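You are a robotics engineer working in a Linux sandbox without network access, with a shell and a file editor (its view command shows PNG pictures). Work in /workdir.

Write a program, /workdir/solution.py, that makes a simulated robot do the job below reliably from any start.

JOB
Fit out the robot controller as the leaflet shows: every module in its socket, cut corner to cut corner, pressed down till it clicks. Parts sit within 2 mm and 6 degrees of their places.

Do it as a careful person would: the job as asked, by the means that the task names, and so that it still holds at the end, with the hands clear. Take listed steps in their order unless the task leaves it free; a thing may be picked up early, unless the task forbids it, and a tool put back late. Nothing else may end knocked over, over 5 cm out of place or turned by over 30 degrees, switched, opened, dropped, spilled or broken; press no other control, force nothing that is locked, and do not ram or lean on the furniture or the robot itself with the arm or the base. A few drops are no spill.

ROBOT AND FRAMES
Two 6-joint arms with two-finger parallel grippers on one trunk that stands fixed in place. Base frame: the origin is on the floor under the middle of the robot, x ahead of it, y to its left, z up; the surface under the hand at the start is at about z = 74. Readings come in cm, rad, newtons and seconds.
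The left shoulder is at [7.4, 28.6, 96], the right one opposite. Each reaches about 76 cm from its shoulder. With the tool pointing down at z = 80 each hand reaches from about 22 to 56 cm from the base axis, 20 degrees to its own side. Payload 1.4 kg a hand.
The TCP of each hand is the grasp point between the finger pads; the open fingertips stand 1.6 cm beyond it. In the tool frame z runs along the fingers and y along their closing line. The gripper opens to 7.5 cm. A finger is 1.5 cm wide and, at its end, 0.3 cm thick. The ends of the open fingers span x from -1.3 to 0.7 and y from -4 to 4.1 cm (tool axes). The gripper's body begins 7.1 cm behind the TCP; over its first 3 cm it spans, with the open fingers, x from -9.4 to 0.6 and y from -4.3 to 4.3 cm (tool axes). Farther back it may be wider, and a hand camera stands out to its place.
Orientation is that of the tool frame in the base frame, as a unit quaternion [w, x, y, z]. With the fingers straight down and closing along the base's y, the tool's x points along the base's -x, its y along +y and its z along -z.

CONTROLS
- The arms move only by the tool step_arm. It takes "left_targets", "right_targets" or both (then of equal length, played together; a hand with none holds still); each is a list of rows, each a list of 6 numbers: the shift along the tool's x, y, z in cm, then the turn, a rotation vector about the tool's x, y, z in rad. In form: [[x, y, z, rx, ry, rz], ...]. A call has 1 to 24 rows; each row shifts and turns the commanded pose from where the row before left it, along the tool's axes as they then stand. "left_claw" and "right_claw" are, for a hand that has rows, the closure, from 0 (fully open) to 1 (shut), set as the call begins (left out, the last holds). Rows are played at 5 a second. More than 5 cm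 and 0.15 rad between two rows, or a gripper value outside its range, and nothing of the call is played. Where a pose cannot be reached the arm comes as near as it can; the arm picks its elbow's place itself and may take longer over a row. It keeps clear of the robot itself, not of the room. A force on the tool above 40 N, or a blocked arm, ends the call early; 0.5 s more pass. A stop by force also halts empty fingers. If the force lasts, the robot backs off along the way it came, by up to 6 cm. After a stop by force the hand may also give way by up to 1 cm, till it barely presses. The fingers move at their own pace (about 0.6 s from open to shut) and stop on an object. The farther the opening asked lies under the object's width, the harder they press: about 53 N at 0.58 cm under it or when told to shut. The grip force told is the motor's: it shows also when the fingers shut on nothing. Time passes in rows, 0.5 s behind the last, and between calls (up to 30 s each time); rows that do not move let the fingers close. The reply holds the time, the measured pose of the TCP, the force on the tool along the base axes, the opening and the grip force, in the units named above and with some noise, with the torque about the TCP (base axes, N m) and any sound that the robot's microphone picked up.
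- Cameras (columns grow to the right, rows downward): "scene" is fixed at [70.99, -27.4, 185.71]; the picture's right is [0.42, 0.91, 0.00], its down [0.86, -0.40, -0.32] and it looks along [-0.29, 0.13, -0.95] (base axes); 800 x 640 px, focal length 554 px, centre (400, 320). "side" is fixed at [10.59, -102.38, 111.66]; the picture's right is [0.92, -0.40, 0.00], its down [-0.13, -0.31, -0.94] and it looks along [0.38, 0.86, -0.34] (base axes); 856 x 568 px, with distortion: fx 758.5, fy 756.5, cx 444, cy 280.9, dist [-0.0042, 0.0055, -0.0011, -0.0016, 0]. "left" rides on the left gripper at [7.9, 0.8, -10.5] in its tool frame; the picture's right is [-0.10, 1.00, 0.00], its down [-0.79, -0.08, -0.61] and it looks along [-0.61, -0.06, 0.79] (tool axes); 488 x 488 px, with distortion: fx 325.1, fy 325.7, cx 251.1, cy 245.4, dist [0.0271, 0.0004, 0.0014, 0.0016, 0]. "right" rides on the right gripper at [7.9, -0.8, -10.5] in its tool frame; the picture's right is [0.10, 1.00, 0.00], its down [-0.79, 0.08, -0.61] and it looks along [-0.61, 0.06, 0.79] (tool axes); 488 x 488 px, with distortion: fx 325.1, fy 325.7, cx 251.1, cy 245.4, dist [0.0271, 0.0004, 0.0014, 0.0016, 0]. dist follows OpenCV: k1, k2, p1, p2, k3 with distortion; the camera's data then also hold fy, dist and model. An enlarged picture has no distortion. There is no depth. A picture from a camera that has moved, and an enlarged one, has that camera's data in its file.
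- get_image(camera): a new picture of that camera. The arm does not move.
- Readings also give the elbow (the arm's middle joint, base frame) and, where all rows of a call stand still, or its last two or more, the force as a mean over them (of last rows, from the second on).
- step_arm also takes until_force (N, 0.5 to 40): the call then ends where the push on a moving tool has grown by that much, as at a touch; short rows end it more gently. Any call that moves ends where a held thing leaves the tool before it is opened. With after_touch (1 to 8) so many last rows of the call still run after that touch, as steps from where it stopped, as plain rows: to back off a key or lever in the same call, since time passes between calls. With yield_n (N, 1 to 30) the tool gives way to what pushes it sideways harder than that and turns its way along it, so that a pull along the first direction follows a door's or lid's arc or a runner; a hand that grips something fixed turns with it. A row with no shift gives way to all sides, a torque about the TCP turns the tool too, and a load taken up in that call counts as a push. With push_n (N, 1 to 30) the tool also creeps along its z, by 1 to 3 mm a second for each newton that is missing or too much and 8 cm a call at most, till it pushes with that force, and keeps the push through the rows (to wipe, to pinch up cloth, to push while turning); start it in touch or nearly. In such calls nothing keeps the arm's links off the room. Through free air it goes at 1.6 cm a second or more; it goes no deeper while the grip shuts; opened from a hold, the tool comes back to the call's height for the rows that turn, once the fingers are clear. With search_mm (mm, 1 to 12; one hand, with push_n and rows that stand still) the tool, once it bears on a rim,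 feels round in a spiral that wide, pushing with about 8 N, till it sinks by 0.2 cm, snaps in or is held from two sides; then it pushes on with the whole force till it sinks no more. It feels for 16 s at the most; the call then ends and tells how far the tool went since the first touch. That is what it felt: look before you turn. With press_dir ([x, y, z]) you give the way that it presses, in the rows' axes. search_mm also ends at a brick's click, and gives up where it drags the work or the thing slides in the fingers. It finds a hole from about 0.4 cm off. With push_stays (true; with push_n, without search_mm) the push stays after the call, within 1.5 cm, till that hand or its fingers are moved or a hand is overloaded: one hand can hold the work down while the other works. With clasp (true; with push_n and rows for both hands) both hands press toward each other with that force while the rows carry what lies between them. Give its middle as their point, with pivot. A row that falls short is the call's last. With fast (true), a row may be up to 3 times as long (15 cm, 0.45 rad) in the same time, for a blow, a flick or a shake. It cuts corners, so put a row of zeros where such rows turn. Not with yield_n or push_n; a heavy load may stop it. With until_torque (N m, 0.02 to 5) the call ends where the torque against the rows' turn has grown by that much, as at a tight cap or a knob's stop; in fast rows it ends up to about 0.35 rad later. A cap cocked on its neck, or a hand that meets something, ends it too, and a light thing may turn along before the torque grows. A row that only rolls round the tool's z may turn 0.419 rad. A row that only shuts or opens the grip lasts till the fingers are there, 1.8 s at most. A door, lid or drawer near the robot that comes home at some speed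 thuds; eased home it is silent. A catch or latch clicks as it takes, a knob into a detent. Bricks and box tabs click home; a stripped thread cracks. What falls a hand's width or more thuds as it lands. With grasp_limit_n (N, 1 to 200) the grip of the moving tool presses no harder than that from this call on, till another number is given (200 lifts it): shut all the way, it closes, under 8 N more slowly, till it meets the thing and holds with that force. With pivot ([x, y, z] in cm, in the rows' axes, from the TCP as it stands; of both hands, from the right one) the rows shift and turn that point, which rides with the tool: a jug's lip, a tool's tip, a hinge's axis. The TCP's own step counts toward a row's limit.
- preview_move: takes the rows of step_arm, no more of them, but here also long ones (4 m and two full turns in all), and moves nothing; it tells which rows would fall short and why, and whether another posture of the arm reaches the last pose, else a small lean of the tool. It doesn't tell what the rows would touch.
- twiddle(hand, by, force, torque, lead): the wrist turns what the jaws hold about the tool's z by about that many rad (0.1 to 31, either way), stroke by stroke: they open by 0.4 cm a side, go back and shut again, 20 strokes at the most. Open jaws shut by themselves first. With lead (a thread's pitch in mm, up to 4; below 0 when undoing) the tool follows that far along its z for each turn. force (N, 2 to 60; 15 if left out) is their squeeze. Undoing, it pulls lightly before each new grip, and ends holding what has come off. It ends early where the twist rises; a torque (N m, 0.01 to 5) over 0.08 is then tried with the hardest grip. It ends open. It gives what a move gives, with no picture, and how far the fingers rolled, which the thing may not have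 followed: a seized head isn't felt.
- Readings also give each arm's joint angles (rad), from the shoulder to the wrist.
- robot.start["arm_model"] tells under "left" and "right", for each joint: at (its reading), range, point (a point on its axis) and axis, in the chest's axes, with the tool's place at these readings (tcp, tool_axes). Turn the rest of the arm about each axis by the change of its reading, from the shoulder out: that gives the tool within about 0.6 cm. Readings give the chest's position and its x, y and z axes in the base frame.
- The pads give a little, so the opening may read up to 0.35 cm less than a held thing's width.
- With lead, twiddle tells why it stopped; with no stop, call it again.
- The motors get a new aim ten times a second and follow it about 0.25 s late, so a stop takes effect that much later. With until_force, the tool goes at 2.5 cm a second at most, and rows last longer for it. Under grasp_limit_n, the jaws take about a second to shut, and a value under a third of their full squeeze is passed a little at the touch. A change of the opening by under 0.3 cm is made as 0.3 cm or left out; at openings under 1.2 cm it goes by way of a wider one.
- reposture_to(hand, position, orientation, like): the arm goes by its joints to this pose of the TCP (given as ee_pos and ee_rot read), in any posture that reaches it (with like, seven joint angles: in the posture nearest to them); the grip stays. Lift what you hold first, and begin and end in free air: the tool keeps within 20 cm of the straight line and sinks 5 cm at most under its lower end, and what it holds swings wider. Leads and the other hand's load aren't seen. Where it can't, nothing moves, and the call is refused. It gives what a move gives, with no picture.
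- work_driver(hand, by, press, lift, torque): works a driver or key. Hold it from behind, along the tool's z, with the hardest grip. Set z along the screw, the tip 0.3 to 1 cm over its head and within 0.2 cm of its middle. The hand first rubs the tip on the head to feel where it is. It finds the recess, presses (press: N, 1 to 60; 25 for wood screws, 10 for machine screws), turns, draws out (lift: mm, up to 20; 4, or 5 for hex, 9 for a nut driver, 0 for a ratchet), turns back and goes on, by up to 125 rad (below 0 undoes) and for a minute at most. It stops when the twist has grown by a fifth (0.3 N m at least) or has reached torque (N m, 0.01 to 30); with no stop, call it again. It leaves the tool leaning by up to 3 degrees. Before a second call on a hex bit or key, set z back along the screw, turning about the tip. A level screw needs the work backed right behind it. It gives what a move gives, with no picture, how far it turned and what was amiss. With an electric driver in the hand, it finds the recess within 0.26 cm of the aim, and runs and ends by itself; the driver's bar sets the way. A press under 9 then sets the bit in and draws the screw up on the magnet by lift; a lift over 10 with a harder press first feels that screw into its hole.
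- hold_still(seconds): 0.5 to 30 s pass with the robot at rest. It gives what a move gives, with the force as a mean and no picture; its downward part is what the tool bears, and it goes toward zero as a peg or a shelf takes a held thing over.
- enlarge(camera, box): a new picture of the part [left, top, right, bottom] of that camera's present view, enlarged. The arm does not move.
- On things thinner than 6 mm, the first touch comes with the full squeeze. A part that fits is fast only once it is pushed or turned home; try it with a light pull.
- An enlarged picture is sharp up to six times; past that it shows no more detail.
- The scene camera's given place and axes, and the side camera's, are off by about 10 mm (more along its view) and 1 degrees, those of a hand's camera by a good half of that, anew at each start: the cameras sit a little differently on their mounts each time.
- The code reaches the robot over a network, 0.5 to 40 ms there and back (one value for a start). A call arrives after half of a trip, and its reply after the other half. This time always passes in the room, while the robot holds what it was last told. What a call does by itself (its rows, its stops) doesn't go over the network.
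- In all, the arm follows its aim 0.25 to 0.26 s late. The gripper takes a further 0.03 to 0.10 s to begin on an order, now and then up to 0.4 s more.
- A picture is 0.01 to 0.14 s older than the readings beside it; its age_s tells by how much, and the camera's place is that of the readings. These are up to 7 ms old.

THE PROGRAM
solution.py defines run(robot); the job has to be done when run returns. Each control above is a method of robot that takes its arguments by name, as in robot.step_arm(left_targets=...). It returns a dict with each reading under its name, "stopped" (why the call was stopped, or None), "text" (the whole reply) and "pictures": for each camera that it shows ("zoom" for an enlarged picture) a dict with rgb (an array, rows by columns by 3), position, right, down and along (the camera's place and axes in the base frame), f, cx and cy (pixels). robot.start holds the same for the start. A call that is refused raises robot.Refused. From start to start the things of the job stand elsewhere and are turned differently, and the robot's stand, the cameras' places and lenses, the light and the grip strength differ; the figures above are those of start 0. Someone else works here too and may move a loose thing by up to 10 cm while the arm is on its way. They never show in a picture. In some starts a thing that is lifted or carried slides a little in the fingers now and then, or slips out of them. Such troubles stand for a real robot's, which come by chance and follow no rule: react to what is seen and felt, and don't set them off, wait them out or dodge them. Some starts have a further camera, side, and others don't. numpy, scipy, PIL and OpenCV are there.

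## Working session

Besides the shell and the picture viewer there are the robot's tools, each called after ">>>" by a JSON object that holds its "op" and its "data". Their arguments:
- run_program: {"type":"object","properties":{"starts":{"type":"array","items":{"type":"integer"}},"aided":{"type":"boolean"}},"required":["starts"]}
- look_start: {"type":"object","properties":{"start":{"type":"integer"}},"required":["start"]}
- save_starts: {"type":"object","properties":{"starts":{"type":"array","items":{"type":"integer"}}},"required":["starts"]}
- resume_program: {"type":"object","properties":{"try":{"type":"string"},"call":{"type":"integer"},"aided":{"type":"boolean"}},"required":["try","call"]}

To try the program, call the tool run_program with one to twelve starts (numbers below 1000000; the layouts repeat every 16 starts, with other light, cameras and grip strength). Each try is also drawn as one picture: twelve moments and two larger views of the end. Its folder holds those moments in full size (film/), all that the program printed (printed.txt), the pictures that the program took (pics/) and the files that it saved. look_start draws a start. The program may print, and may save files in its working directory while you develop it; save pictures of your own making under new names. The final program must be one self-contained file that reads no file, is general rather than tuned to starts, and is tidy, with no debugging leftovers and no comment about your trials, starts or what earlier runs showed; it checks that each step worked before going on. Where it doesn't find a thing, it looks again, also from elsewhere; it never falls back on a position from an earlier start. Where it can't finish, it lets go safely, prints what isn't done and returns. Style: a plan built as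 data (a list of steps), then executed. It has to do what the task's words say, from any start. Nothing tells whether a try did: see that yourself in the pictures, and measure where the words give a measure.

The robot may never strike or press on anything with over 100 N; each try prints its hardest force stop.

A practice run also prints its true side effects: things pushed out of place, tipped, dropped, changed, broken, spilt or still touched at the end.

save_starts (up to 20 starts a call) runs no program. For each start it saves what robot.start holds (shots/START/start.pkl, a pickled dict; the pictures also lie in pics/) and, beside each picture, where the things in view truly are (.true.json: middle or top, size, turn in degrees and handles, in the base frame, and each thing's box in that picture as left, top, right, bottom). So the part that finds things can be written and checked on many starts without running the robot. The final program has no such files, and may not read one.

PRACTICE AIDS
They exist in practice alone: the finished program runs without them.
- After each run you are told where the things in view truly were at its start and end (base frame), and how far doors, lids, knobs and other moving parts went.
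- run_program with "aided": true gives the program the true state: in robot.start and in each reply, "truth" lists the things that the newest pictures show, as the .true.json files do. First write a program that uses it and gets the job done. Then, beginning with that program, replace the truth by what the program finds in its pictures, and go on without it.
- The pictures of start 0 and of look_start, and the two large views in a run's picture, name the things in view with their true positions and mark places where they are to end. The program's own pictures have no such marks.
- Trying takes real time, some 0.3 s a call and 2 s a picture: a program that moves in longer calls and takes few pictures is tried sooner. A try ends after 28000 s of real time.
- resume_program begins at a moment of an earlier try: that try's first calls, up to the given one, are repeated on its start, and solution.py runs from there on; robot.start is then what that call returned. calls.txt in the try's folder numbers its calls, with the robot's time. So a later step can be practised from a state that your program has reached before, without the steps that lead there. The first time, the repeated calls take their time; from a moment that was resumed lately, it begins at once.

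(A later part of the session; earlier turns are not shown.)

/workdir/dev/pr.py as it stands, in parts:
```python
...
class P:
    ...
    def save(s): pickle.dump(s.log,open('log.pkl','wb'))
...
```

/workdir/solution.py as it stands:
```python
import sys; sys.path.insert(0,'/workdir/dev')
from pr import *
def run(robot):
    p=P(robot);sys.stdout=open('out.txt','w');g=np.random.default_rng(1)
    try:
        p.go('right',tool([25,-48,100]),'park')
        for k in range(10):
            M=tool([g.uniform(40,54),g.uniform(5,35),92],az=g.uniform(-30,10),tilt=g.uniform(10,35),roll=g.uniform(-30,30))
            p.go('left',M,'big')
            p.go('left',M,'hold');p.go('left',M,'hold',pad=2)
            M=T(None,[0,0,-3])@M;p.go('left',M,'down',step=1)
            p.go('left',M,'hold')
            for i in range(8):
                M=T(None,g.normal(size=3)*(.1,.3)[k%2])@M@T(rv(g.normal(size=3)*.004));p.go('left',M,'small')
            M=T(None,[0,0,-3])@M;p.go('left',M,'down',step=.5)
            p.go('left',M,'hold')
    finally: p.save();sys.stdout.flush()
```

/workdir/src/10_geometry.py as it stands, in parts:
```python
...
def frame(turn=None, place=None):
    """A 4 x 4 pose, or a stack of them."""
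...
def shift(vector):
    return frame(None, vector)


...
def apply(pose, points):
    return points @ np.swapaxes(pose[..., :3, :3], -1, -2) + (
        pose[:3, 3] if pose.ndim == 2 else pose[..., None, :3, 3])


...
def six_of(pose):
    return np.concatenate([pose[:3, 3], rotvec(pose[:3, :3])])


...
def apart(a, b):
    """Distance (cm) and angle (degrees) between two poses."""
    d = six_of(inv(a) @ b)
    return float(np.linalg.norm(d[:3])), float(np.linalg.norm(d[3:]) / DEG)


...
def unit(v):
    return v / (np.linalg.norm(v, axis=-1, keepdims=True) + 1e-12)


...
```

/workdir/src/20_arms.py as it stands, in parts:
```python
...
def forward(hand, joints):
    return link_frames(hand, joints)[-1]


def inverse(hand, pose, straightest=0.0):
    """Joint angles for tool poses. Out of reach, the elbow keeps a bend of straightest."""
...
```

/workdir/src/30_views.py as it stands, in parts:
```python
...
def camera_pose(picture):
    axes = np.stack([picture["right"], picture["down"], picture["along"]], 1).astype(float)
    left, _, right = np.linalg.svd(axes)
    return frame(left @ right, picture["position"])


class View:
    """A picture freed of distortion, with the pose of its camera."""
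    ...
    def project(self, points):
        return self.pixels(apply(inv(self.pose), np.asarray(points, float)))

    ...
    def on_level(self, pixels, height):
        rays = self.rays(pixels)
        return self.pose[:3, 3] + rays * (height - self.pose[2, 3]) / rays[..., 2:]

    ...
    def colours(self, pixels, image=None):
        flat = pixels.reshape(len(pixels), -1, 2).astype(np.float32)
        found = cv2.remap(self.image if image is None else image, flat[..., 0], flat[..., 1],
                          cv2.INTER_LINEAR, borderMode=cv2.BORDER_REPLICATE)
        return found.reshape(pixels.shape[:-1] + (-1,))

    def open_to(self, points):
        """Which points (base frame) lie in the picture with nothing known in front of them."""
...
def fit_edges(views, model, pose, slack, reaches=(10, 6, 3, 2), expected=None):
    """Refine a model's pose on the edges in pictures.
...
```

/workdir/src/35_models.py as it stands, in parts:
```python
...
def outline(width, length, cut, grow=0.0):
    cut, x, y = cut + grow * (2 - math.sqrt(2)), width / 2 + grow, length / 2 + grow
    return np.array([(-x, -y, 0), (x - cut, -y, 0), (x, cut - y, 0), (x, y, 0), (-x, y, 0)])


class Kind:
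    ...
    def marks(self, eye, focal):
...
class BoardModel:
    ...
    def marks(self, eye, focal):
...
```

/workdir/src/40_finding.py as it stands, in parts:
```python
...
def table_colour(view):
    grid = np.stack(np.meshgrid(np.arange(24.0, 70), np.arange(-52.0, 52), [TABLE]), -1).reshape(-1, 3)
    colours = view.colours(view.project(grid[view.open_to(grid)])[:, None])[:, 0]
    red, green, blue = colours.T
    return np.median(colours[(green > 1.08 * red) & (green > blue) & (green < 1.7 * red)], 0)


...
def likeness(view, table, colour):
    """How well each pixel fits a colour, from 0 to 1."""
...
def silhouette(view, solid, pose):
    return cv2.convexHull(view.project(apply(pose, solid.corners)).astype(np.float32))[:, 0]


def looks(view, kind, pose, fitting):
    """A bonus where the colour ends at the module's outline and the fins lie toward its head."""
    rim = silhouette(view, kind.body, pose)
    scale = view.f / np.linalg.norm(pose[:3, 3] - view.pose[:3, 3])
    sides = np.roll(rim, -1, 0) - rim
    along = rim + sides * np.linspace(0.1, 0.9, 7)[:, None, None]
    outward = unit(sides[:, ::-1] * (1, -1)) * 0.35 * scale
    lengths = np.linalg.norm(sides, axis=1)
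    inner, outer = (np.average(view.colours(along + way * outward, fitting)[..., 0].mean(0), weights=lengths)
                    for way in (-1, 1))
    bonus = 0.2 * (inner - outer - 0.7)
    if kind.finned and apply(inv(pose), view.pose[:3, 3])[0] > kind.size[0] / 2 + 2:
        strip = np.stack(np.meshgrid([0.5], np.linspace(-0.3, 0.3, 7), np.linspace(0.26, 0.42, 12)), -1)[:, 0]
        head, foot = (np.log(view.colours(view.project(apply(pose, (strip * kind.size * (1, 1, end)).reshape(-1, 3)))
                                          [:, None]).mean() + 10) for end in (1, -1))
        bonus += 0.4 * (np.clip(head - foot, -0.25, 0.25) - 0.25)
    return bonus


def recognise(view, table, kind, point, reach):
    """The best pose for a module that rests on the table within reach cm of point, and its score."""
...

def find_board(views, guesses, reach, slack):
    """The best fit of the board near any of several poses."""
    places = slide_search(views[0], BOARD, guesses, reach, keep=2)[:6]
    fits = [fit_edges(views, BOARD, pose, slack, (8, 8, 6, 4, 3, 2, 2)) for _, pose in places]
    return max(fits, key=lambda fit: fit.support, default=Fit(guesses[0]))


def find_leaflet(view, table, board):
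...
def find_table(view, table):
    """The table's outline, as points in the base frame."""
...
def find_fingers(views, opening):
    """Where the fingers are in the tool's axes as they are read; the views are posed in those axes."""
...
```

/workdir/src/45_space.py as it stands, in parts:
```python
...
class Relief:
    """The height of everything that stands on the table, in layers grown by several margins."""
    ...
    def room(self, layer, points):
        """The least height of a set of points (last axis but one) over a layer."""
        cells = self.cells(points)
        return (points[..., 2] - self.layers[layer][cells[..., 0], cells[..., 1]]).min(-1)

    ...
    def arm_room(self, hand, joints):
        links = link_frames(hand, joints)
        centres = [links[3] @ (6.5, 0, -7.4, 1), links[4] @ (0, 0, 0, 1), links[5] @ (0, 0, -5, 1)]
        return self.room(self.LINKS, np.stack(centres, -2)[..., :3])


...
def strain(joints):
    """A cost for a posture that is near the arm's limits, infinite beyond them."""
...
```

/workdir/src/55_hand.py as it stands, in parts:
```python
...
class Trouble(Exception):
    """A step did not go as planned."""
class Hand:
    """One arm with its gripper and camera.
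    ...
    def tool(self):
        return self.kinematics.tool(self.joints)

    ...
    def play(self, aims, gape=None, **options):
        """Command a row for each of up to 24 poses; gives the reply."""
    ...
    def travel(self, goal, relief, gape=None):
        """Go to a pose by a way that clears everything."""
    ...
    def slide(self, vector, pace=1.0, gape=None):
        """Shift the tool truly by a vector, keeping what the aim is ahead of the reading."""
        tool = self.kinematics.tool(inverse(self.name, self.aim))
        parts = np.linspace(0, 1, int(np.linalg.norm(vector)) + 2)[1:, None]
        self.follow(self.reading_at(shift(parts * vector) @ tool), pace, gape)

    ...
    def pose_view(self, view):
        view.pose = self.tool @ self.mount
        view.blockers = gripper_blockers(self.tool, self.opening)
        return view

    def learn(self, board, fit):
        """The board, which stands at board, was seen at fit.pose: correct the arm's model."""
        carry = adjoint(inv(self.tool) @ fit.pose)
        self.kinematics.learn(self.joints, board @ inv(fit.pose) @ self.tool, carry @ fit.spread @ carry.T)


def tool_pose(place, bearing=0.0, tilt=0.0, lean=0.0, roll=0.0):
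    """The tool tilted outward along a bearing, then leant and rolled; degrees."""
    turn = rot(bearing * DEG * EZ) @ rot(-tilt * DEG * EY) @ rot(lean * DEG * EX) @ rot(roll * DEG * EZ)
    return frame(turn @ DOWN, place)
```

```bash
cd /workdir && df -h . | tail -1 && ls runs/005_start8/pics | head -8 && head -5 runs/005_start8/calls.txt | cut -c1-200 && cat > src/60_cell.py <<'E'

# ---------------------------------------------------------------- what is known of the workplace


@dataclass(eq=False)
class Part:
    kind: Kind
    pose: np.ndarray
    socket: str = ""


def zoom_box(view, point, half):
    """The part of a picture that shows half cm around a point."""
    seen = apply(inv(view.pose), point)
    span = view.size / view.size.min() * np.clip(view.f * half / seen[2], view.size.min() / 12, view.size.min() / 2)
    middle = np.clip(view.pixels(seen), span, view.size - span)
    return [int(round(edge)) for edge in (*(middle - span), *(middle + span))]


class Cell:
    """The robot's two hands and the things on the table."""

    RESTS = (((6, 52, 101), 90), ((22, 50, 108), 50), ((-4, 50, 104), 108))

    def __init__(self, robot):
        self.robot = robot
        self.hands = {name: Hand(robot, name) for name in HANDS}
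        self.parts, self.board, self.leaflet, self.table = [], None, None, None
        self.levelling, self.robot_place, self.overview, self.table_colour = np.eye(4), np.eye(4), None, None

    def fixtures(self):
        things = [(solid, self.robot_place) for solid in ROBOT_SOLIDS]
        if self.board is None:
            return things + [(box((18, -80, TABLE), (64, 80, TABLE + 9)), np.eye(4)),
                             (box((64, -80, TABLE), (95, 80, TABLE + 28)), np.eye(4))]
        return things + [(solid, self.board) for solid in BOARD_SOLIDS] + [(LEAFLET.solid, self.leaflet)]

    def things(self, *without):
        return self.fixtures() + [(part.kind.body, part.pose) for part in self.parts if part not in without]

    def relief(self, *without):
        return Relief(self.things(*without))

    def screens(self, *without):
        """What may hide a thing from a camera."""
        return [(solid, pose, 0.1) for solid, pose in self.things(*without)]

    def rest(self, hand, which=0):
        """Bring a hand out of the other's way and out of the scene camera's."""
        (x, y, z), bearing = self.RESTS[which]
        side = SIDE[hand.name]
        goal = hand.kinematics.tool(inverse(hand.name, tool_pose((x, y * side, z), bearing * side)))
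        if apart(hand.tool, goal)[0] > 2:
            hand.travel(goal, self.relief(), None if hand.load else WIDEST)

    def look_over(self):
        picture = self.robot.get_image(camera="scene")["pictures"]["scene"]
        self.overview = View(picture, self.levelling @ camera_pose(picture))
        self.table_colour = table_colour(self.overview)

    def look_at(self, point, half):
        picture = self.robot.enlarge(camera="scene", box=zoom_box(self.overview, point, half))["pictures"]["zoom"]
        return View(picture, self.overview.pose)

    def find_fixtures(self):
        """Find the board, level the scene camera on it, and find the leaflet and the table's edges."""
        self.look_over()
        for guess in board_guesses(self.overview, self.table_colour):
            turned = [guess @ frame(rot(yaw * DEG * EZ), z * EZ) for yaw in np.arange(-6, 7, 1.5) for z in (-2, 0, 2)]
            view = self.look_at(guess[:3, 3], 21)
            fit = find_board([view], turned, 60, (3, 3, 3, 0.03, 0.03, 0.1))
            if fit.support < 0.35:
                continue
            views = [view] + [self.look_at(apply(fit.pose, x * EX), 11) for x in (-9, 9)]
            fit = fit_edges(views, BOARD, fit.pose, (3, 3, 3, 0.05, 0.05, 0.1), (6, 4, 3, 2, 2))
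            if fit.support > 0.45:
                yaw = math.atan2(fit.pose[1, 0], fit.pose[0, 0])
                board = frame(rot(yaw * EZ), (*fit.pose[:2, 3], TABLE + RIM_HEIGHT))
                self.levelling = board @ inv(fit.pose) @ self.levelling
                self.overview.pose = board @ inv(fit.pose) @ self.overview.pose
                leaflet = find_leaflet(self.overview, self.table_colour, board)
                if leaflet is None:
                    raise Trouble("the leaflet is not found")
                self.board, self.leaflet, self.table = board, leaflet, find_table(self.overview, self.table_colour)
                return
        raise Trouble("the board is not found")

    def missing(self):
        wanted = [kind for kind, _, _ in SOCKETS.values()]
        for part in self.parts:
            wanted.remove(part.kind)
        return wanted

    def search(self, view, table, closer):
        """Look for the missing modules in a view; closer(point, half) gives a nearer view of a place."""
        for colour in dict.fromkeys(kind.colour for kind in self.missing()):
            wanted = [kind for kind in self.missing() if kind.colour == colour]
            unexplained = np.zeros(view.rgb.shape[:2], np.uint8)
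            cv2.fillConvexPoly(unexplained, np.int32(view.project(self.table)), 1)
            for solid, pose in self.things():
                blot(unexplained, view, solid, pose, 0.4)
            fitting = likeness(view, table, colour) * unexplained
            pixels = view.f / (view.pose[2, 3] - TABLE)
            finds, chosen = [], []
            for _ in range(len(wanted) + 8):
                patch = peak(fitting, pixels, max(kind.size[1] for kind in wanted))
                if patch is None:
                    break
                point = view.on_level(patch, TABLE + 2)
                near = closer(point, 7.5)
                near.blockers += self.screens()
                options = {kind: recognise(near, table, kind, point, 3)[0] for kind in dict.fromkeys(wanted)}
                kind, (score, pose) = max(options.items(), key=lambda option: option[1][0])
                cv2.circle(fitting, np.int32(patch), int(1.5 * pixels), 0, -1)
                if score > 0.5 and all(apart(pose, other)[0] > 1.3 for _, other in finds):
                    finds.append((options, pose))
                    blot(fitting, view, kind.body, pose, 0.5)
                    scores = np.array([[options[kind][0] for kind in wanted] for options, _ in finds])
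                    chosen = [(wanted[k], *finds[i][0][wanted[k]]) for i, k in zip(*linear_sum_assignment(-scores))]
                    if sum(score > 0.65 for _, score, _ in chosen) == len(wanted):
                        break
            self.parts += [Part(kind, pose) for kind, score, pose in chosen if score > 0.5]

    def survey(self):
        """With the arms out of the way, find every module whose place is not known."""
        for which in range(len(self.RESTS)):
            for hand in self.hands.values():
                self.rest(hand, which)
            if self.board is None:
                try:
                    self.find_fixtures()
                except Trouble:
                    continue
            else:
                self.look_over()
            self.search(self.overview, self.table_colour, self.look_at)
            if not self.missing():
                break
        if self.board is None:
            raise Trouble("the board and its leaflet are not found")

    def outlooks(self, hand, count):
        """Tool poses, as unlike as may be, from which the hand's camera sees much of the board."""
        side, poses = SIDE[hand.name], []
        for along, tilt, lean, roll, far in itertools.product((-9, 0, 9), (-10, 5, 20, 32), (-25, 0, 25),
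                                                              (-80, -40, 0, 40, 80), (23, 31)):
            target = apply(self.board, np.array([along, -2, 0]))
            out = target - SHOULDER[hand.name]
            turn = tool_pose(None, math.atan2(out[1], out[0]) / DEG, tilt, lean, roll)
            sight = turn[:3, :3] @ unit(np.array([-0.36, 0, 0.93]))
            if sight[2] < -0.6:
                poses.append(shift(target - far * sight - turn[:3, :3] @ hand.mount[:3, 3]) @ turn)
        poses, relief = np.array(poses), self.relief()
        joints = hand.kinematics.joints(poses)
        fine = ((strain(joints) < 1) & (relief.room(Relief.LINKS, apply(poses, hand.outline(WIDEST))) > 0)
                & (relief.arm_room(hand.name, joints) > 1) & (poses[:, 1, 3] * side > -15))
        poses, joints = poses[fine], joints[fine] * (2, 1, 1, 1, 1, 0.4)
        picks = [int(np.argmin(np.linalg.norm(joints - np.median(joints, 0), axis=1)))]
        while len(picks) < count:
            picks.append(int(np.linalg.norm(joints[:, None] - joints[picks], axis=2).min(1).argmax()))
        tour = picks[:1]
        while len(tour) < len(set(picks)):
            tour.append(min(set(picks) - set(tour), key=lambda i: np.abs(joints[i] - joints[tour[-1]]).max()))
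        return poses[tour]

    def calibrate(self, hand):
        """Learn where the hand's camera sits, and what the arm's readings mean, from views of the board."""
        relief, shots = self.relief(), []
        for pose in self.outlooks(hand, 10):
            hand.travel(shift(1.5 * EZ) @ pose, relief, WIDEST)
            hand.slide(-1.5 * EZ)
            hand.play([hand.aim])
            view = hand.picture()
            view.pose, view.blockers = hand.told_mount, []
            shots.append((hand.read, view))
        fingers = find_fingers([view for _, view in shots[:4]], hand.opening)
        if fingers.support < 0.5:
            raise Trouble(f"the {hand.name} camera does not show the fingers as expected")
        hand.mount, now = inv(fingers.pose) @ hand.told_mount, hand.read
        for _ in range(2):
            failed = []
            for hand.read, view in shots:
                hand.pose_view(view).blockers += self.screens()[len(self.fixtures()):]
                swing = (2 if hand.kinematics.sightings else 4) * DEG
                guesses = [hand.tool @ frame(rot(np.multiply(turn, swing)), z * EZ) @ inv(hand.tool) @ self.board
                           for turn in itertools.product((-1, 0, 1), repeat=3) for z in (-1.5, 0, 1.5)]
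                fit = find_board([view], guesses, 70, (2, 2, 2, 0.1, 0.1, 0.1))
                if fit.support > 0.55:
                    hand.learn(self.board, fit)
                else:
                    failed.append((hand.read, view))
            shots = failed
        hand.read = now
        if len(hand.kinematics.sightings) < 5:
            raise Trouble(f"the {hand.name} camera does not make out the board")
        self.rest(hand)
        offsets = [tool[:3, 3] - forward(each.name, joints)[:3, 3]
                   for each in self.hands.values() for joints, tool, _ in each.kinematics.sightings]
        self.robot_place = shift(np.mean(offsets, 0) * (1, 1, 0))
E
python3 - <<'E'
p='/workdir/src/40_finding.py';s=open(p).read()
s=s.replace('''def looks(view''','''def blot(image, view, solid, pose, margin):
    """Clear what a body covers in an image of a view, and margin cm around it."""
    corners = apply(inv(view.pose) @ pose, solid.corners)
    if corners[:, 2].min() > 2:
        rim = np.int32(np.clip(silhouette(view, solid, pose), -5000, 5000))
        cv2.fillConvexPoly(image, rim, 0)
        cv2.polylines(image, [rim], True, 0, max(1, round(2 * margin * view.f / corners[:, 2].mean())))


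def peak(fitting, pixels, size):
    """The middle of the fullest patch, in an image with so many pixels to the cm."""
    for width, least in ((0.8 * size, 0.5), (min(2.0, 0.8 * size), 0.4)):
        blurred = cv2.GaussianBlur(fitting, (0, 0), 0.35 * width * pixels)
        if blurred.max() > least:
            return np.array(cv2.minMaxLoc(blurred)[3], float)
    return None


def looks(view''')
s=s.replace('''def find_board(views''','''def board_guesses(view, table):
    """Poses where something of the board's size covers the table, the likeliest first."""
    bare = cv2.blur(likeness(view, table, "table"), (5, 5))
    inner = np.array([(x, y, -1) for x in np.linspace(-18.5, 18.5, 13) for y in (-8, -4, 0, 4, 8)])
    outer = np.array([(x, y, -2) for x in np.linspace(-18, 18, 9) for y in (-11, 12)]
                     + [(x, y, -2) for x in (-21.5, 21.5) for y in np.linspace(-8, 8, 9)])
    spots = np.stack(np.meshgrid(np.arange(34.0, 66), np.arange(-30.0, 31), [TABLE + RIM_HEIGHT]), -1).reshape(-1, 1, 3)
    found = []
    for yaw in np.arange(-135, -44, 3):
        turn = rot(yaw * DEG * EZ)
        around, on = (view.colours(view.project(spots + points @ turn.T), bare).mean((1, 2)) for points in (outer, inner))
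        found.append(((around - on).max(), frame(turn, spots[(around - on).argmax(), 0])))
    guesses = []
    for _, pose in sorted(found, key=lambda pair: -pair[0]):
        if all(apart(pose, other)[1] > 8 for other in guesses):
            guesses.append(pose)
    return guesses[:3]


def find_board(views''')
open(p,'w').write(s)
E
cat > dev/build.py <<'E'
import glob,sys
s=''.join(open(f).read()+'\n' for f in sorted(glob.glob('/workdir/src/*.py'))).rstrip()+'\n'
if len(sys.argv)>1: s+='\nexec(open("/workdir/dev/hooks.py").read())\n'+''.join(open(f'/workdir/dev/{f}').read() for f in sys.argv[1:] if f!='dev')
open('/workdir/solution.py','w').write(s)
E
cat > dev/hooks.py <<'E'
import pickle,time,sys,os,traceback,functools
from PIL import Image
np.set_printoptions(precision=2,suppress=True,linewidth=200)
LOG=open('log.txt','w');REC=[];STATE={'clock':0,'n':0}
def log(*a): print(f"[{STATE['n']} {STATE['clock']:.0f}]",*a,file=LOG,flush=True)
class Tap:
    def __init__(s,r): s.r=r;s.start=r.start;s.Refused=r.Refused;pickle.dump(r.start,open('start.pkl','wb'));s.f=open('rec.pkl','wb')
    def __getattr__(s,name):
        def call(**kw):
            r=getattr(s.r,name)(**kw);STATE['n']+=1;STATE['clock']=r.get('clock',STATE['clock']);STATE['last']=r
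            e={k:v for k,v in r.items() if k!='pictures'}
            e['pictures']={c:{k:v for k,v in p.items() if k!='rgb'} for c,p in r.get('pictures',{}).items()}
            pickle.dump((name,kw,e),s.f);s.f.flush()
            if r.get('stopped'): log('STOPPED',r['stopped'])
            for line in r['text'].split('\n'):
                if not line.startswith(('left','right','clock','chest','taken')): log('TEXT',line[:200])
            return r
        return call
def draw(view,items,name,scale=1):
    im=cv2.resize(view.rgb,None,fx=scale,fy=scale,interpolation=cv2.INTER_CUBIC).copy()
    for (model,pose),col in zip(items,itertools.cycle([(255,0,255),(0,255,255),(255,128,0)])):
        m=model.marks(apply(inv(pose),view.pose[:3,3]),view.f);m=m[view.open_to(apply(pose,m.points))]
        for u,v in view.project(apply(pose,m.points)): cv2.circle(im,(int(((u+.5)*scale-.5)*8),int(((v+.5)*scale-.5)*8)),6,col,-1,cv2.LINE_AA,3)
    os.makedirs('dbg',exist_ok=True);Image.fromarray(im).save(f"dbg/{STATE['n']:04d}_{name}.jpg",quality=88)
def after(owner,name):
    def deco(f):
        old=owner[name] if isinstance(owner,dict) else getattr(owner,name)
        @functools.wraps(old)
        def new(*a,**k):
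            t=time.process_time();r=old(*a,**k);STATE['dt']=time.process_time()-t;f(r,*a,**k);return r
        if isinstance(owner,dict): owner[name]=new
        else: setattr(owner,name,new)
    return deco
G=globals()
def brief(p):
    a=np.argmax(np.abs(p[2,:3]));b=(a+1)%3
    return f"({p[0,3]:.1f},{p[1,3]:.1f},{p[2,3]:.2f}) {'-+'[int(p[2,a]>0)]}{'xyz'[a]}up/{math.acos(min(1,abs(p[2,a])))/DEG:.0f} yaw{math.atan2(p[1,b],p[0,b])/DEG:.0f}"
@after(G,'recognise')
def _(r,view,table,kind,point,reach,*a): log('  rec',kind.name,point[:2],[(round(float(s),2),brief(p)) for s,p in r[:2] if p is not None],round(STATE['dt'],1))
@after(G,'find_board')
def _(r,views,*a): log('  board',round(r.support,2),r.count,brief(r.pose))
@after(G,'find_fingers')
def _(r,*a): log('  fingers',round(r.support,2),six_of(r.pose))
@after(Cell,'survey')
def _(r,c,*a):
    log('survey missing',[k.name for k in c.missing()],'leaflet',brief(c.leaflet))
    draw(c.overview,[(LEAFLET,c.leaflet)]+[(p.kind,p.pose) for p in c.parts],'survey',1.5)
@after(Hand,'learn')
def _(r,h,board,fit): log('  learn',h.name,np.array(apart(h.tool,h.kinematics.sightings[-1][1])))
E
cat > dev/t_survey.py <<'E'
def run(robot):
    try:
        c=Cell(Tap(robot));c.survey()
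        for h in c.hands.values(): c.calibrate(h);log(h.kinematics.errors[:3],h.kinematics.errors[12:18]/DEG)
        pickle.dump(dict(board=c.board,leaflet=c.leaflet,table=c.table,parts=[(p.kind.name,p.pose) for p in c.parts],robot=c.robot_place,errors={n:h.kinematics.errors for n,h in c.hands.items()},truth=robot.start.get('truth')),open('cell.pkl','wb'))
        print('missing',[k.name for k in c.missing()])
    except Exception: traceback.print_exc(file=LOG);print(traceback.format_exc()[-600:])
E
python3 dev/build.py t_survey.py
```

```text
/dev/vda        252G  2.2G   79G   3% /
000_left.json
000_left.png
000_right.json
000_right.png
000_scene.json
000_scene.png
000_side.json
000_side.png
1 2.2 s step_arm
2 2.2 s enlarge
3 2.2 s enlarge
4 6.0 s step_arm
5 6.0 s enlarge
```

>>> {"op": "run_program", "data": {"starts": [16]}}

```text
start 16: the program ran to its end; ended at 173 s after 113 calls; force stops 0; side effects: none; picture: runs/007_start16/film.png
truly, at the start (base frame, cm): power supply middle [54.7, 38.9, 76.0], turned -101.0 degrees; processor module middle [48.0, -38.0, 75.0], turned 89.0 degrees; large amplifier middle [27.6, -0.2, 75.3], turned -147.0 degrees; small amplifier middle [38.4, -59.4, 75.0], turned 171.0 degrees; large amplifier middle [64.8, 26.0, 75.3], turned 79.0 degrees; small amplifier middle [58.6, -45.7, 75.0], turned -74.0 degrees; large amplifier middle [35.6, 32.6, 75.3], turned -123.0 degrees; small amplifier middle [33.8, -37.5, 75.0], turned -20.0 degrees; safety relay middle [32.6, 22.2, 75.1], turned -120.0 degrees; fuse carrier middle [58.6, 15.1, 74.7], turned -135.0 degrees; safety relay middle [48.9, 19.1, 75.1], turned -41.0 degrees; fuse carrier middle [44.1, 38.7, 74.7], turned 48.0 degrees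; backup battery middle [37.4, -10.8, 75.2], turned -156.0 degrees; green terminal block middle [36.7, -21.3, 74.9], turned 88.0 degrees; red terminal block middle [30.1, -48.5, 74.9], turned 143.0 degrees; grey terminal block middle [45.3, -50.6, 74.9], turned -131.0 degrees
truly, at the end (base frame, cm): power supply middle [54.7, 38.9, 76.0], turned -101.0 degrees; processor module middle [48.0, -38.0, 75.0], turned 89.0 degrees; large amplifier middle [27.6, -0.2, 75.3], turned -147.0 degrees; small amplifier middle [38.4, -59.4, 75.0], turned 171.0 degrees; large amplifier middle [64.8, 26.0, 75.3], turned 79.0 degrees; small amplifier middle [58.6, -45.7, 75.0], turned -74.0 degrees; large amplifier middle [35.6, 32.6, 75.3], turned -123.0 degrees; small amplifier middle [33.8, -37.5, 75.0], turned -20.0 degrees; safety relay middle [32.6, 22.2, 75.1], turned -120.0 degrees; fuse carrier middle [58.6, 15.1, 74.7], turned -135.0 degrees; safety relay middle [48.9, 19.1, 75.1], turned -41.0 degrees; fuse carrier middle [44.1, 38.7, 74.7], turned 48.0 degrees; backup battery middle [37.4, -10.8, 75.2], turned -156.0 degrees; green terminal block middle [36.7, -21.3, 74.9], turned 88.0 degrees; red terminal block middle [30.1, -48.5, 74.9], turned 143.0 degrees; grey terminal block middle [45.3, -50.6, 74.9], turned -131.0 degrees
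missing []
```

```bash
cd /workdir/runs/007_start16 && cut -c1-200 log.txt; ls dbg pics | head -12
```

```text
[4 7] TEXT 3.50 times; it has an f, cx and cy of its own
[4 7]   board 0.84 1149 (49.3,-8.7,75.92) +zup/1 yaw-90
[5 7] TEXT 5.97 times; it has an f, cx and cy of its own
[6 7] TEXT 5.97 times; it has an f, cx and cy of its own
[7 7] TEXT 5.97 times; it has an f, cx and cy of its own
[7 7]   rec power supply [ 46.66 -36.78] [(0.56, '(46.1,-36.8,76.00) -xup/0 yaw-75'), (0.55, '(46.2,-36.9,76.00) +xup/0 yaw105')] 0.5
[7 7]   rec processor module [ 46.66 -36.78] [(0.95, '(46.8,-36.7,75.00) +xup/0 yaw105'), (0.77, '(46.8,-36.7,75.00) -xup/0 yaw-75')] 0.5
[7 7]   rec large amplifier [ 46.66 -36.78] [(0.49, '(47.0,-36.6,75.30) -xup/0 yaw15'), (0.49, '(46.3,-36.9,75.30) -xup/0 yaw105')] 0.5
[7 7]   rec grey terminal block [ 46.66 -36.78] [(0.43, '(46.3,-39.0,74.90) +xup/0 yaw-165'), (0.42, '(46.3,-39.0,74.90) -xup/0 yaw-165')] 0.5
[8 7] TEXT 5.97 times; it has an f, cx and cy of its own
[8 7]   rec power supply [26.54  1.08] [(0.66, '(26.2,1.0,76.00) +xup/0 yaw-131'), (0.6, '(26.2,1.0,76.00) -xup/0 yaw-131')] 0.5
[8 7]   rec processor module [26.54  1.08] [(0.74, '(26.7,1.6,75.00) +xup/0 yaw-41'), (0.71, '(26.8,1.6,75.00) -xup/0 yaw139')] 0.5
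[8 7]   rec large amplifier [26.54  1.08] [(0.99, '(26.6,1.3,75.30) +xup/0 yaw-131'), (0.76, '(26.6,1.3,75.30) -xup/0 yaw-131')] 0.5
[8 7]   rec grey terminal block [26.54  1.08] [(0.39, '(27.2,1.9,76.10) +yup/0 yaw-131'), (0.36, '(27.4,1.8,76.10) -yup/0 yaw-131')] 0.4
[9 7] TEXT 5.97 times; it has an f, cx and cy of its own
[9 7]   rec power supply [34.62 33.88] [(0.63, '(34.3,33.1,76.00) +xup/0 yaw-106'), (0.57, '(34.2,32.6,77.20) -zup/0 yaw74')] 0.6
[9 7]   rec processor module [34.62 33.88] [(0.68, '(34.2,32.8,77.60) +yup/0 yaw164'), (0.64, '(34.6,34.5,75.00) +xup/0 yaw-106')] 0.5
[9 7]   rec large amplifier [34.62 33.88] [(0.99, '(34.8,34.0,75.30) +xup/0 yaw-106'), (0.77, '(34.7,33.6,75.30) -xup/0 yaw74')] 0.5
[9 7]   rec grey terminal block [34.62 33.88] [(0.52, '(35.9,34.2,75.50) +zup/0 yaw157'), (0.51, '(34.7,34.6,76.10) +yup/0 yaw58')] 0.5
[10 7] TEXT 5.97 times; it has an f, cx and cy of its own
[10 7]   rec power supply [63.75 27.01] [(0.55, '(63.5,26.4,76.00) +xup/0 yaw95'), (0.5, '(63.3,26.7,76.00) +xup/0 yaw-175')] 0.6
[10 7]   rec processor module [63.75 27.01] [(0.68, '(64.5,27.6,75.00) +xup/0 yaw95'), (0.66, '(64.0,27.7,75.00) +xup/0 yaw5')] 0.5
[10 7]   rec large amplifier [63.75 27.01] [(0.96, '(63.9,27.2,75.30) +xup/0 yaw95'), (0.8, '(63.9,27.2,75.30) -xup/0 yaw-85')] 0.6
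[10 7]   rec grey terminal block [63.75 27.01] [(0.62, '(62.6,29.7,74.90) +xup/0 yaw-174'), (0.55, '(63.6,29.8,74.90) +xup/0 yaw5')] 0.5
[11 7] TEXT 5.97 times; it has an f, cx and cy of its own
[11 7]   rec power supply [54.64 41.17] [(0.9, '(53.9,40.2,76.00) +xup/0 yaw-70'), (0.65, '(53.9,40.2,76.00) -xup/0 yaw-70')] 0.5
[11 7]   rec processor module [54.64 41.17] [(0.38, '(54.3,41.5,75.00) +xup/0 yaw20'), (0.38, '(54.3,41.5,75.00) -xup/0 yaw-160')] 0.6
[11 7]   rec large amplifier [54.64 41.17] [(0.5, '(54.4,40.6,75.30) -xup/0 yaw-70'), (0.45, '(54.4,40.6,75.30) -xup/0 yaw110')] 0.6
[11 7]   rec grey terminal block [54.64 41.17] [(0.33, '(57.1,39.9,75.50) +zup/0 yaw20'), (0.32, '(56.5,41.1,74.90) +xup/0 yaw-160')] 0.5
[12 7] TEXT 5.97 times; it has an f, cx and cy of its own
[12 7]   rec power supply [ 32.89 -35.4 ] [(0.34, '(31.3,-36.8,77.60) +yup/0 yaw-7'), (0.33, '(31.3,-36.8,77.60) +yup/0 yaw173')] 0.6
[12 7]   rec processor module [ 32.89 -35.4 ] [(0.48, '(33.1,-36.6,75.00) +xup/0 yaw-6'), (0.4, '(33.0,-36.5,75.00) -xup/0 yaw-6')] 0.6
[12 7]   rec large amplifier [ 32.89 -35.4 ] [(0.27, '(32.6,-36.3,77.50) +zup/0 yaw-66'), (0.24, '(30.8,-37.3,77.50) -zup/0 yaw-99')] 0.6
[12 7]   rec grey terminal block [ 32.89 -35.4 ] [(0.49, '(33.0,-35.1,75.50) +zup/0 yaw84'), (0.45, '(33.0,-35.1,75.50) -zup/0 yaw-96')] 0.5
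[13 7] TEXT 5.97 times; it has an f, cx and cy of its own
[13 7]   rec power supply [ 43.86 -49.36] [(0.16, '(46.5,-49.7,77.20) +zup/0 yaw80'), (0.14, '(46.5,-49.7,77.20) -zup/0 yaw-100')] 0.5
[13 7]   rec processor module [ 43.86 -49.36] [(0.14, '(43.2,-50.7,77.20) +zup/0 yaw177'), (0.14, '(43.2,-50.7,77.20) +zup/0 yaw-2')] 0.5
[13 7]   rec large amplifier [ 43.86 -49.36] [(0.13, '(42.3,-50.5,77.50) +zup/0 yaw-10'), (0.1, '(42.3,-50.3,77.60) +yup/0 yaw-100')] 0.5
[13 7]   rec grey terminal block [ 43.86 -49.36] [(0.9, '(44.0,-49.3,74.90) +xup/0 yaw-101'), (0.86, '(44.0,-49.3,74.90) -xup/0 yaw-100')] 0.4
[14 7] TEXT 5.97 times; it has an f, cx and cy of its own
[14 7]   rec small amplifier [ 36.86 -57.97] [(0.84, '(37.1,-57.9,75.00) +xup/0 yaw-175'), (0.65, '(37.1,-57.9,75.00) -xup/0 yaw-175')] 0.6
[15 7] TEXT 5.97 times; it has an f, cx and cy of its own
[15 7]   rec small amplifier [ 57.08 -44.5 ] [(0.93, '(57.3,-44.4,75.00) +xup/0 yaw-60'), (0.81, '(57.3,-44.4,75.00) -xup/0 yaw120')] 0.5
[16 7] TEXT 5.97 times; it has an f, cx and cy of its own
[16 7]   rec small amplifier [ 31.3  -37.77] [(1.03, '(32.5,-36.1,75.00) +xup/0 yaw-6'), (0.9, '(32.5,-36.1,75.00) -xup/0 yaw174')] 0.6
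[17 7] TEXT 5.97 times; it has an f, cx and cy of its own
[17 7]   rec safety relay [ 91.94 -54.  ] [(0.37, '(93.6,-51.5,75.10) -xup/0 yaw89'), (0.36, '(93.6,-51.5,75.10) -xup/0 yaw-91')] 0.7
[18 7] TEXT 5.97 times; it has an f, cx and cy of its own
[18 7]   rec safety relay [ 92.14 -42.15] [(0.35, '(92.4,-38.9,75.80) +yup/0 yaw-176'), (0.34, '(93.9,-44.5,75.10) -xup/0 yaw-86')] 0.7
[19 7] TEXT 5.97 times; it has an f, cx and cy of its own
[19 7]   rec safety relay [31.54 23.27] [(1.03, '(31.7,23.6,75.10) +xup/0 yaw-109'), (0.87, '(31.6,23.3,75.10) -xup/0 yaw71')] 0.7
[20 7] TEXT 5.97 times; it has an f, cx and cy of its own
[20 7]   rec safety relay [ 90.53 -51.55] [(0.32, '(87.0,-51.4,75.80) +yup/0 yaw-93'), (0.29, '(88.9,-51.7,75.10) -xup/0 yaw-2')] 0.8
[21 7] TEXT 5.97 times; it has an f, cx and cy of its own
[21 7]   rec safety relay [47.86 20.16] [(1.04, '(47.9,20.4,75.10) +xup/0 yaw-31'), (0.94, '(48.0,20.4,75.10) -xup/0 yaw-31')] 0.7
[22 7] TEXT 5.97 times; it has an f, cx and cy of its own
[22 7]   rec fuse carrier [43.14 39.3 ] [(0.94, '(43.3,40.0,74.70) +xup/0 yaw58'), (0.78, '(43.3,40.0,74.70) -xup/0 yaw-122')] 0.7
[23 7] TEXT 5.97 times; it has an f, cx and cy of its own
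[23 7]   rec fuse carrier [57.2  15.65] [(0.98, '(57.7,16.4,74.70) +xup/0 yaw-126'), (0.85, '(57.5,16.1,74.70) -xup/0 yaw54')] 0.7
[24 7] TEXT 5.97 times; it has an f, cx and cy of its own
[24 7]   rec backup battery [36.33 -9.33] [(0.96, '(36.3,-9.4,75.20) +xup/0 yaw-150'), (0.92, '(36.3,-9.4,75.20) -yup/0 yaw120')] 0.6
[25 7] TEXT 5.97 times; it has an f, cx and cy of its own
[25 7]   rec green terminal block [ 35.45 -20.09] [(1.03, '(35.5,-19.8,74.90) +xup/0 yaw101'), (0.86, '(35.5,-19.8,74.90) -xup/0 yaw-78')] 0.7
[26 7] TEXT 5.97 times; it has an f, cx and cy of its own
[26 7]   rec red terminal block [ 28.67 -47.01] [(0.93, '(28.8,-47.0,74.90) +xup/0 yaw164'), (0.88, '(28.7,-47.0,74.90) -xup/0 yaw-16')] 0.6
[26 7] survey missing [] leaflet (64.2,-7.8,74.00) +zup/0 yaw-3
[67 80]   fingers 0.86 [ 0.43  0.1  -0.41  0.   -0.   -0.  ]
[67 80]   board 0.83 789 (50.7,-11.0,77.62) +zup/5 yaw-86
[67 80]   learn left [0.   0.01]
[67 80]   board 0.89 872 (49.5,-8.7,76.49) +zup/0 yaw-90
[67 80]   learn left [0.01 0.06]
[67 80]   board 0.79 894 (49.2,-8.5,76.05) +zup/0 yaw-90
[67 80]   learn left [0.02 0.13]
[67 80]   board 0.79 803 (49.4,-8.8,76.50) +zup/0 yaw-90
[67 80]   learn left [0.03 0.07]
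[67 80]   board 0.84 658 (49.4,-8.6,76.58) +zup/0 yaw-90
[67 80]   learn left [0.04 0.06]
[67 80]   board 0.82 763 (49.4,-8.8,76.57) +zup/0 yaw-90
[67 80]   learn left [0.05 0.11]
[67 80]   board 0.79 871 (49.3,-8.7,76.52) +zup/0 yaw-90
[67 80]   learn left [0.06 0.07]
[67 80]   board 0.79 717 (49.4,-8.5,76.38) +zup/0 yaw-90
[67 80]   learn left [0.11 0.15]
[67 80]   board 0.86 611 (49.2,-8.7,76.41) +zup/0 yaw-90
[67 80]   learn left [0.04 0.09]
[67 80]   board 0.89 641 (49.1,-8.8,76.43) +zup/0 yaw-90
[67 80]   learn left [0.12 0.1 ]
[69 98] [-0.13  1.19 -0.13] [ 0.87 -0.51  0.17  1.65  2.33 -3.93]
[112 159]   fingers 0.8 [-0.7   0.42 -0.16  0.    0.    0.  ]
[112 159]   board 0.87 880 (50.6,-8.9,76.75) +zup/2 yaw-87
[112 159]   learn right [0.   0.01]
[112 159]   board 0.88 620 (49.4,-8.7,76.47) +zup/0 yaw-90
[112 159]   learn right [0.   0.01]
[112 159]   board 0.81 875 (49.2,-8.6,76.36) +zup/0 yaw-90
[112 159]   learn right [0.04 0.1 ]
[112 159]   board 0.82 692 (49.2,-8.9,76.18) +zup/0 yaw-90
[112 159]   learn right [0.02 0.06]
[112 159]   board 0.88 538 (49.4,-8.5,76.48) +zup/0 yaw-90
[112 159]   learn right [0.05 0.13]
[112 159]   board 0.77 773 (49.3,-8.8,76.51) +zup/0 yaw-90
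[112 159]   learn right [0.07 0.08]
[112 159]   board 0.83 620 (49.3,-8.7,76.43) +zup/0 yaw-90
[112 159]   learn right [0.04 0.15]
[112 159]   board 0.78 769 (49.4,-8.7,76.36) +zup/0 yaw-91
[112 159]   learn right [0.07 0.15]
[112 159]   board 0.81 853 (49.3,-8.8,76.36) +zup/0 yaw-90
[112 159]   learn right [0.05 0.15]
[112 159]   board 0.83 767 (49.3,-8.7,76.39) +zup/0 yaw-91
[112 159]   learn right [0.04 0.21]
[113 173] [-0.43  1.48 -0.18] [0.03 0.14 0.01 1.83 1.06 2.95]
dbg:
0026_survey.jpg

pics:
000_left.json
000_left.png
000_right.json
000_right.png
000_scene.json
000_scene.png
000_side.json
000_side.png
```

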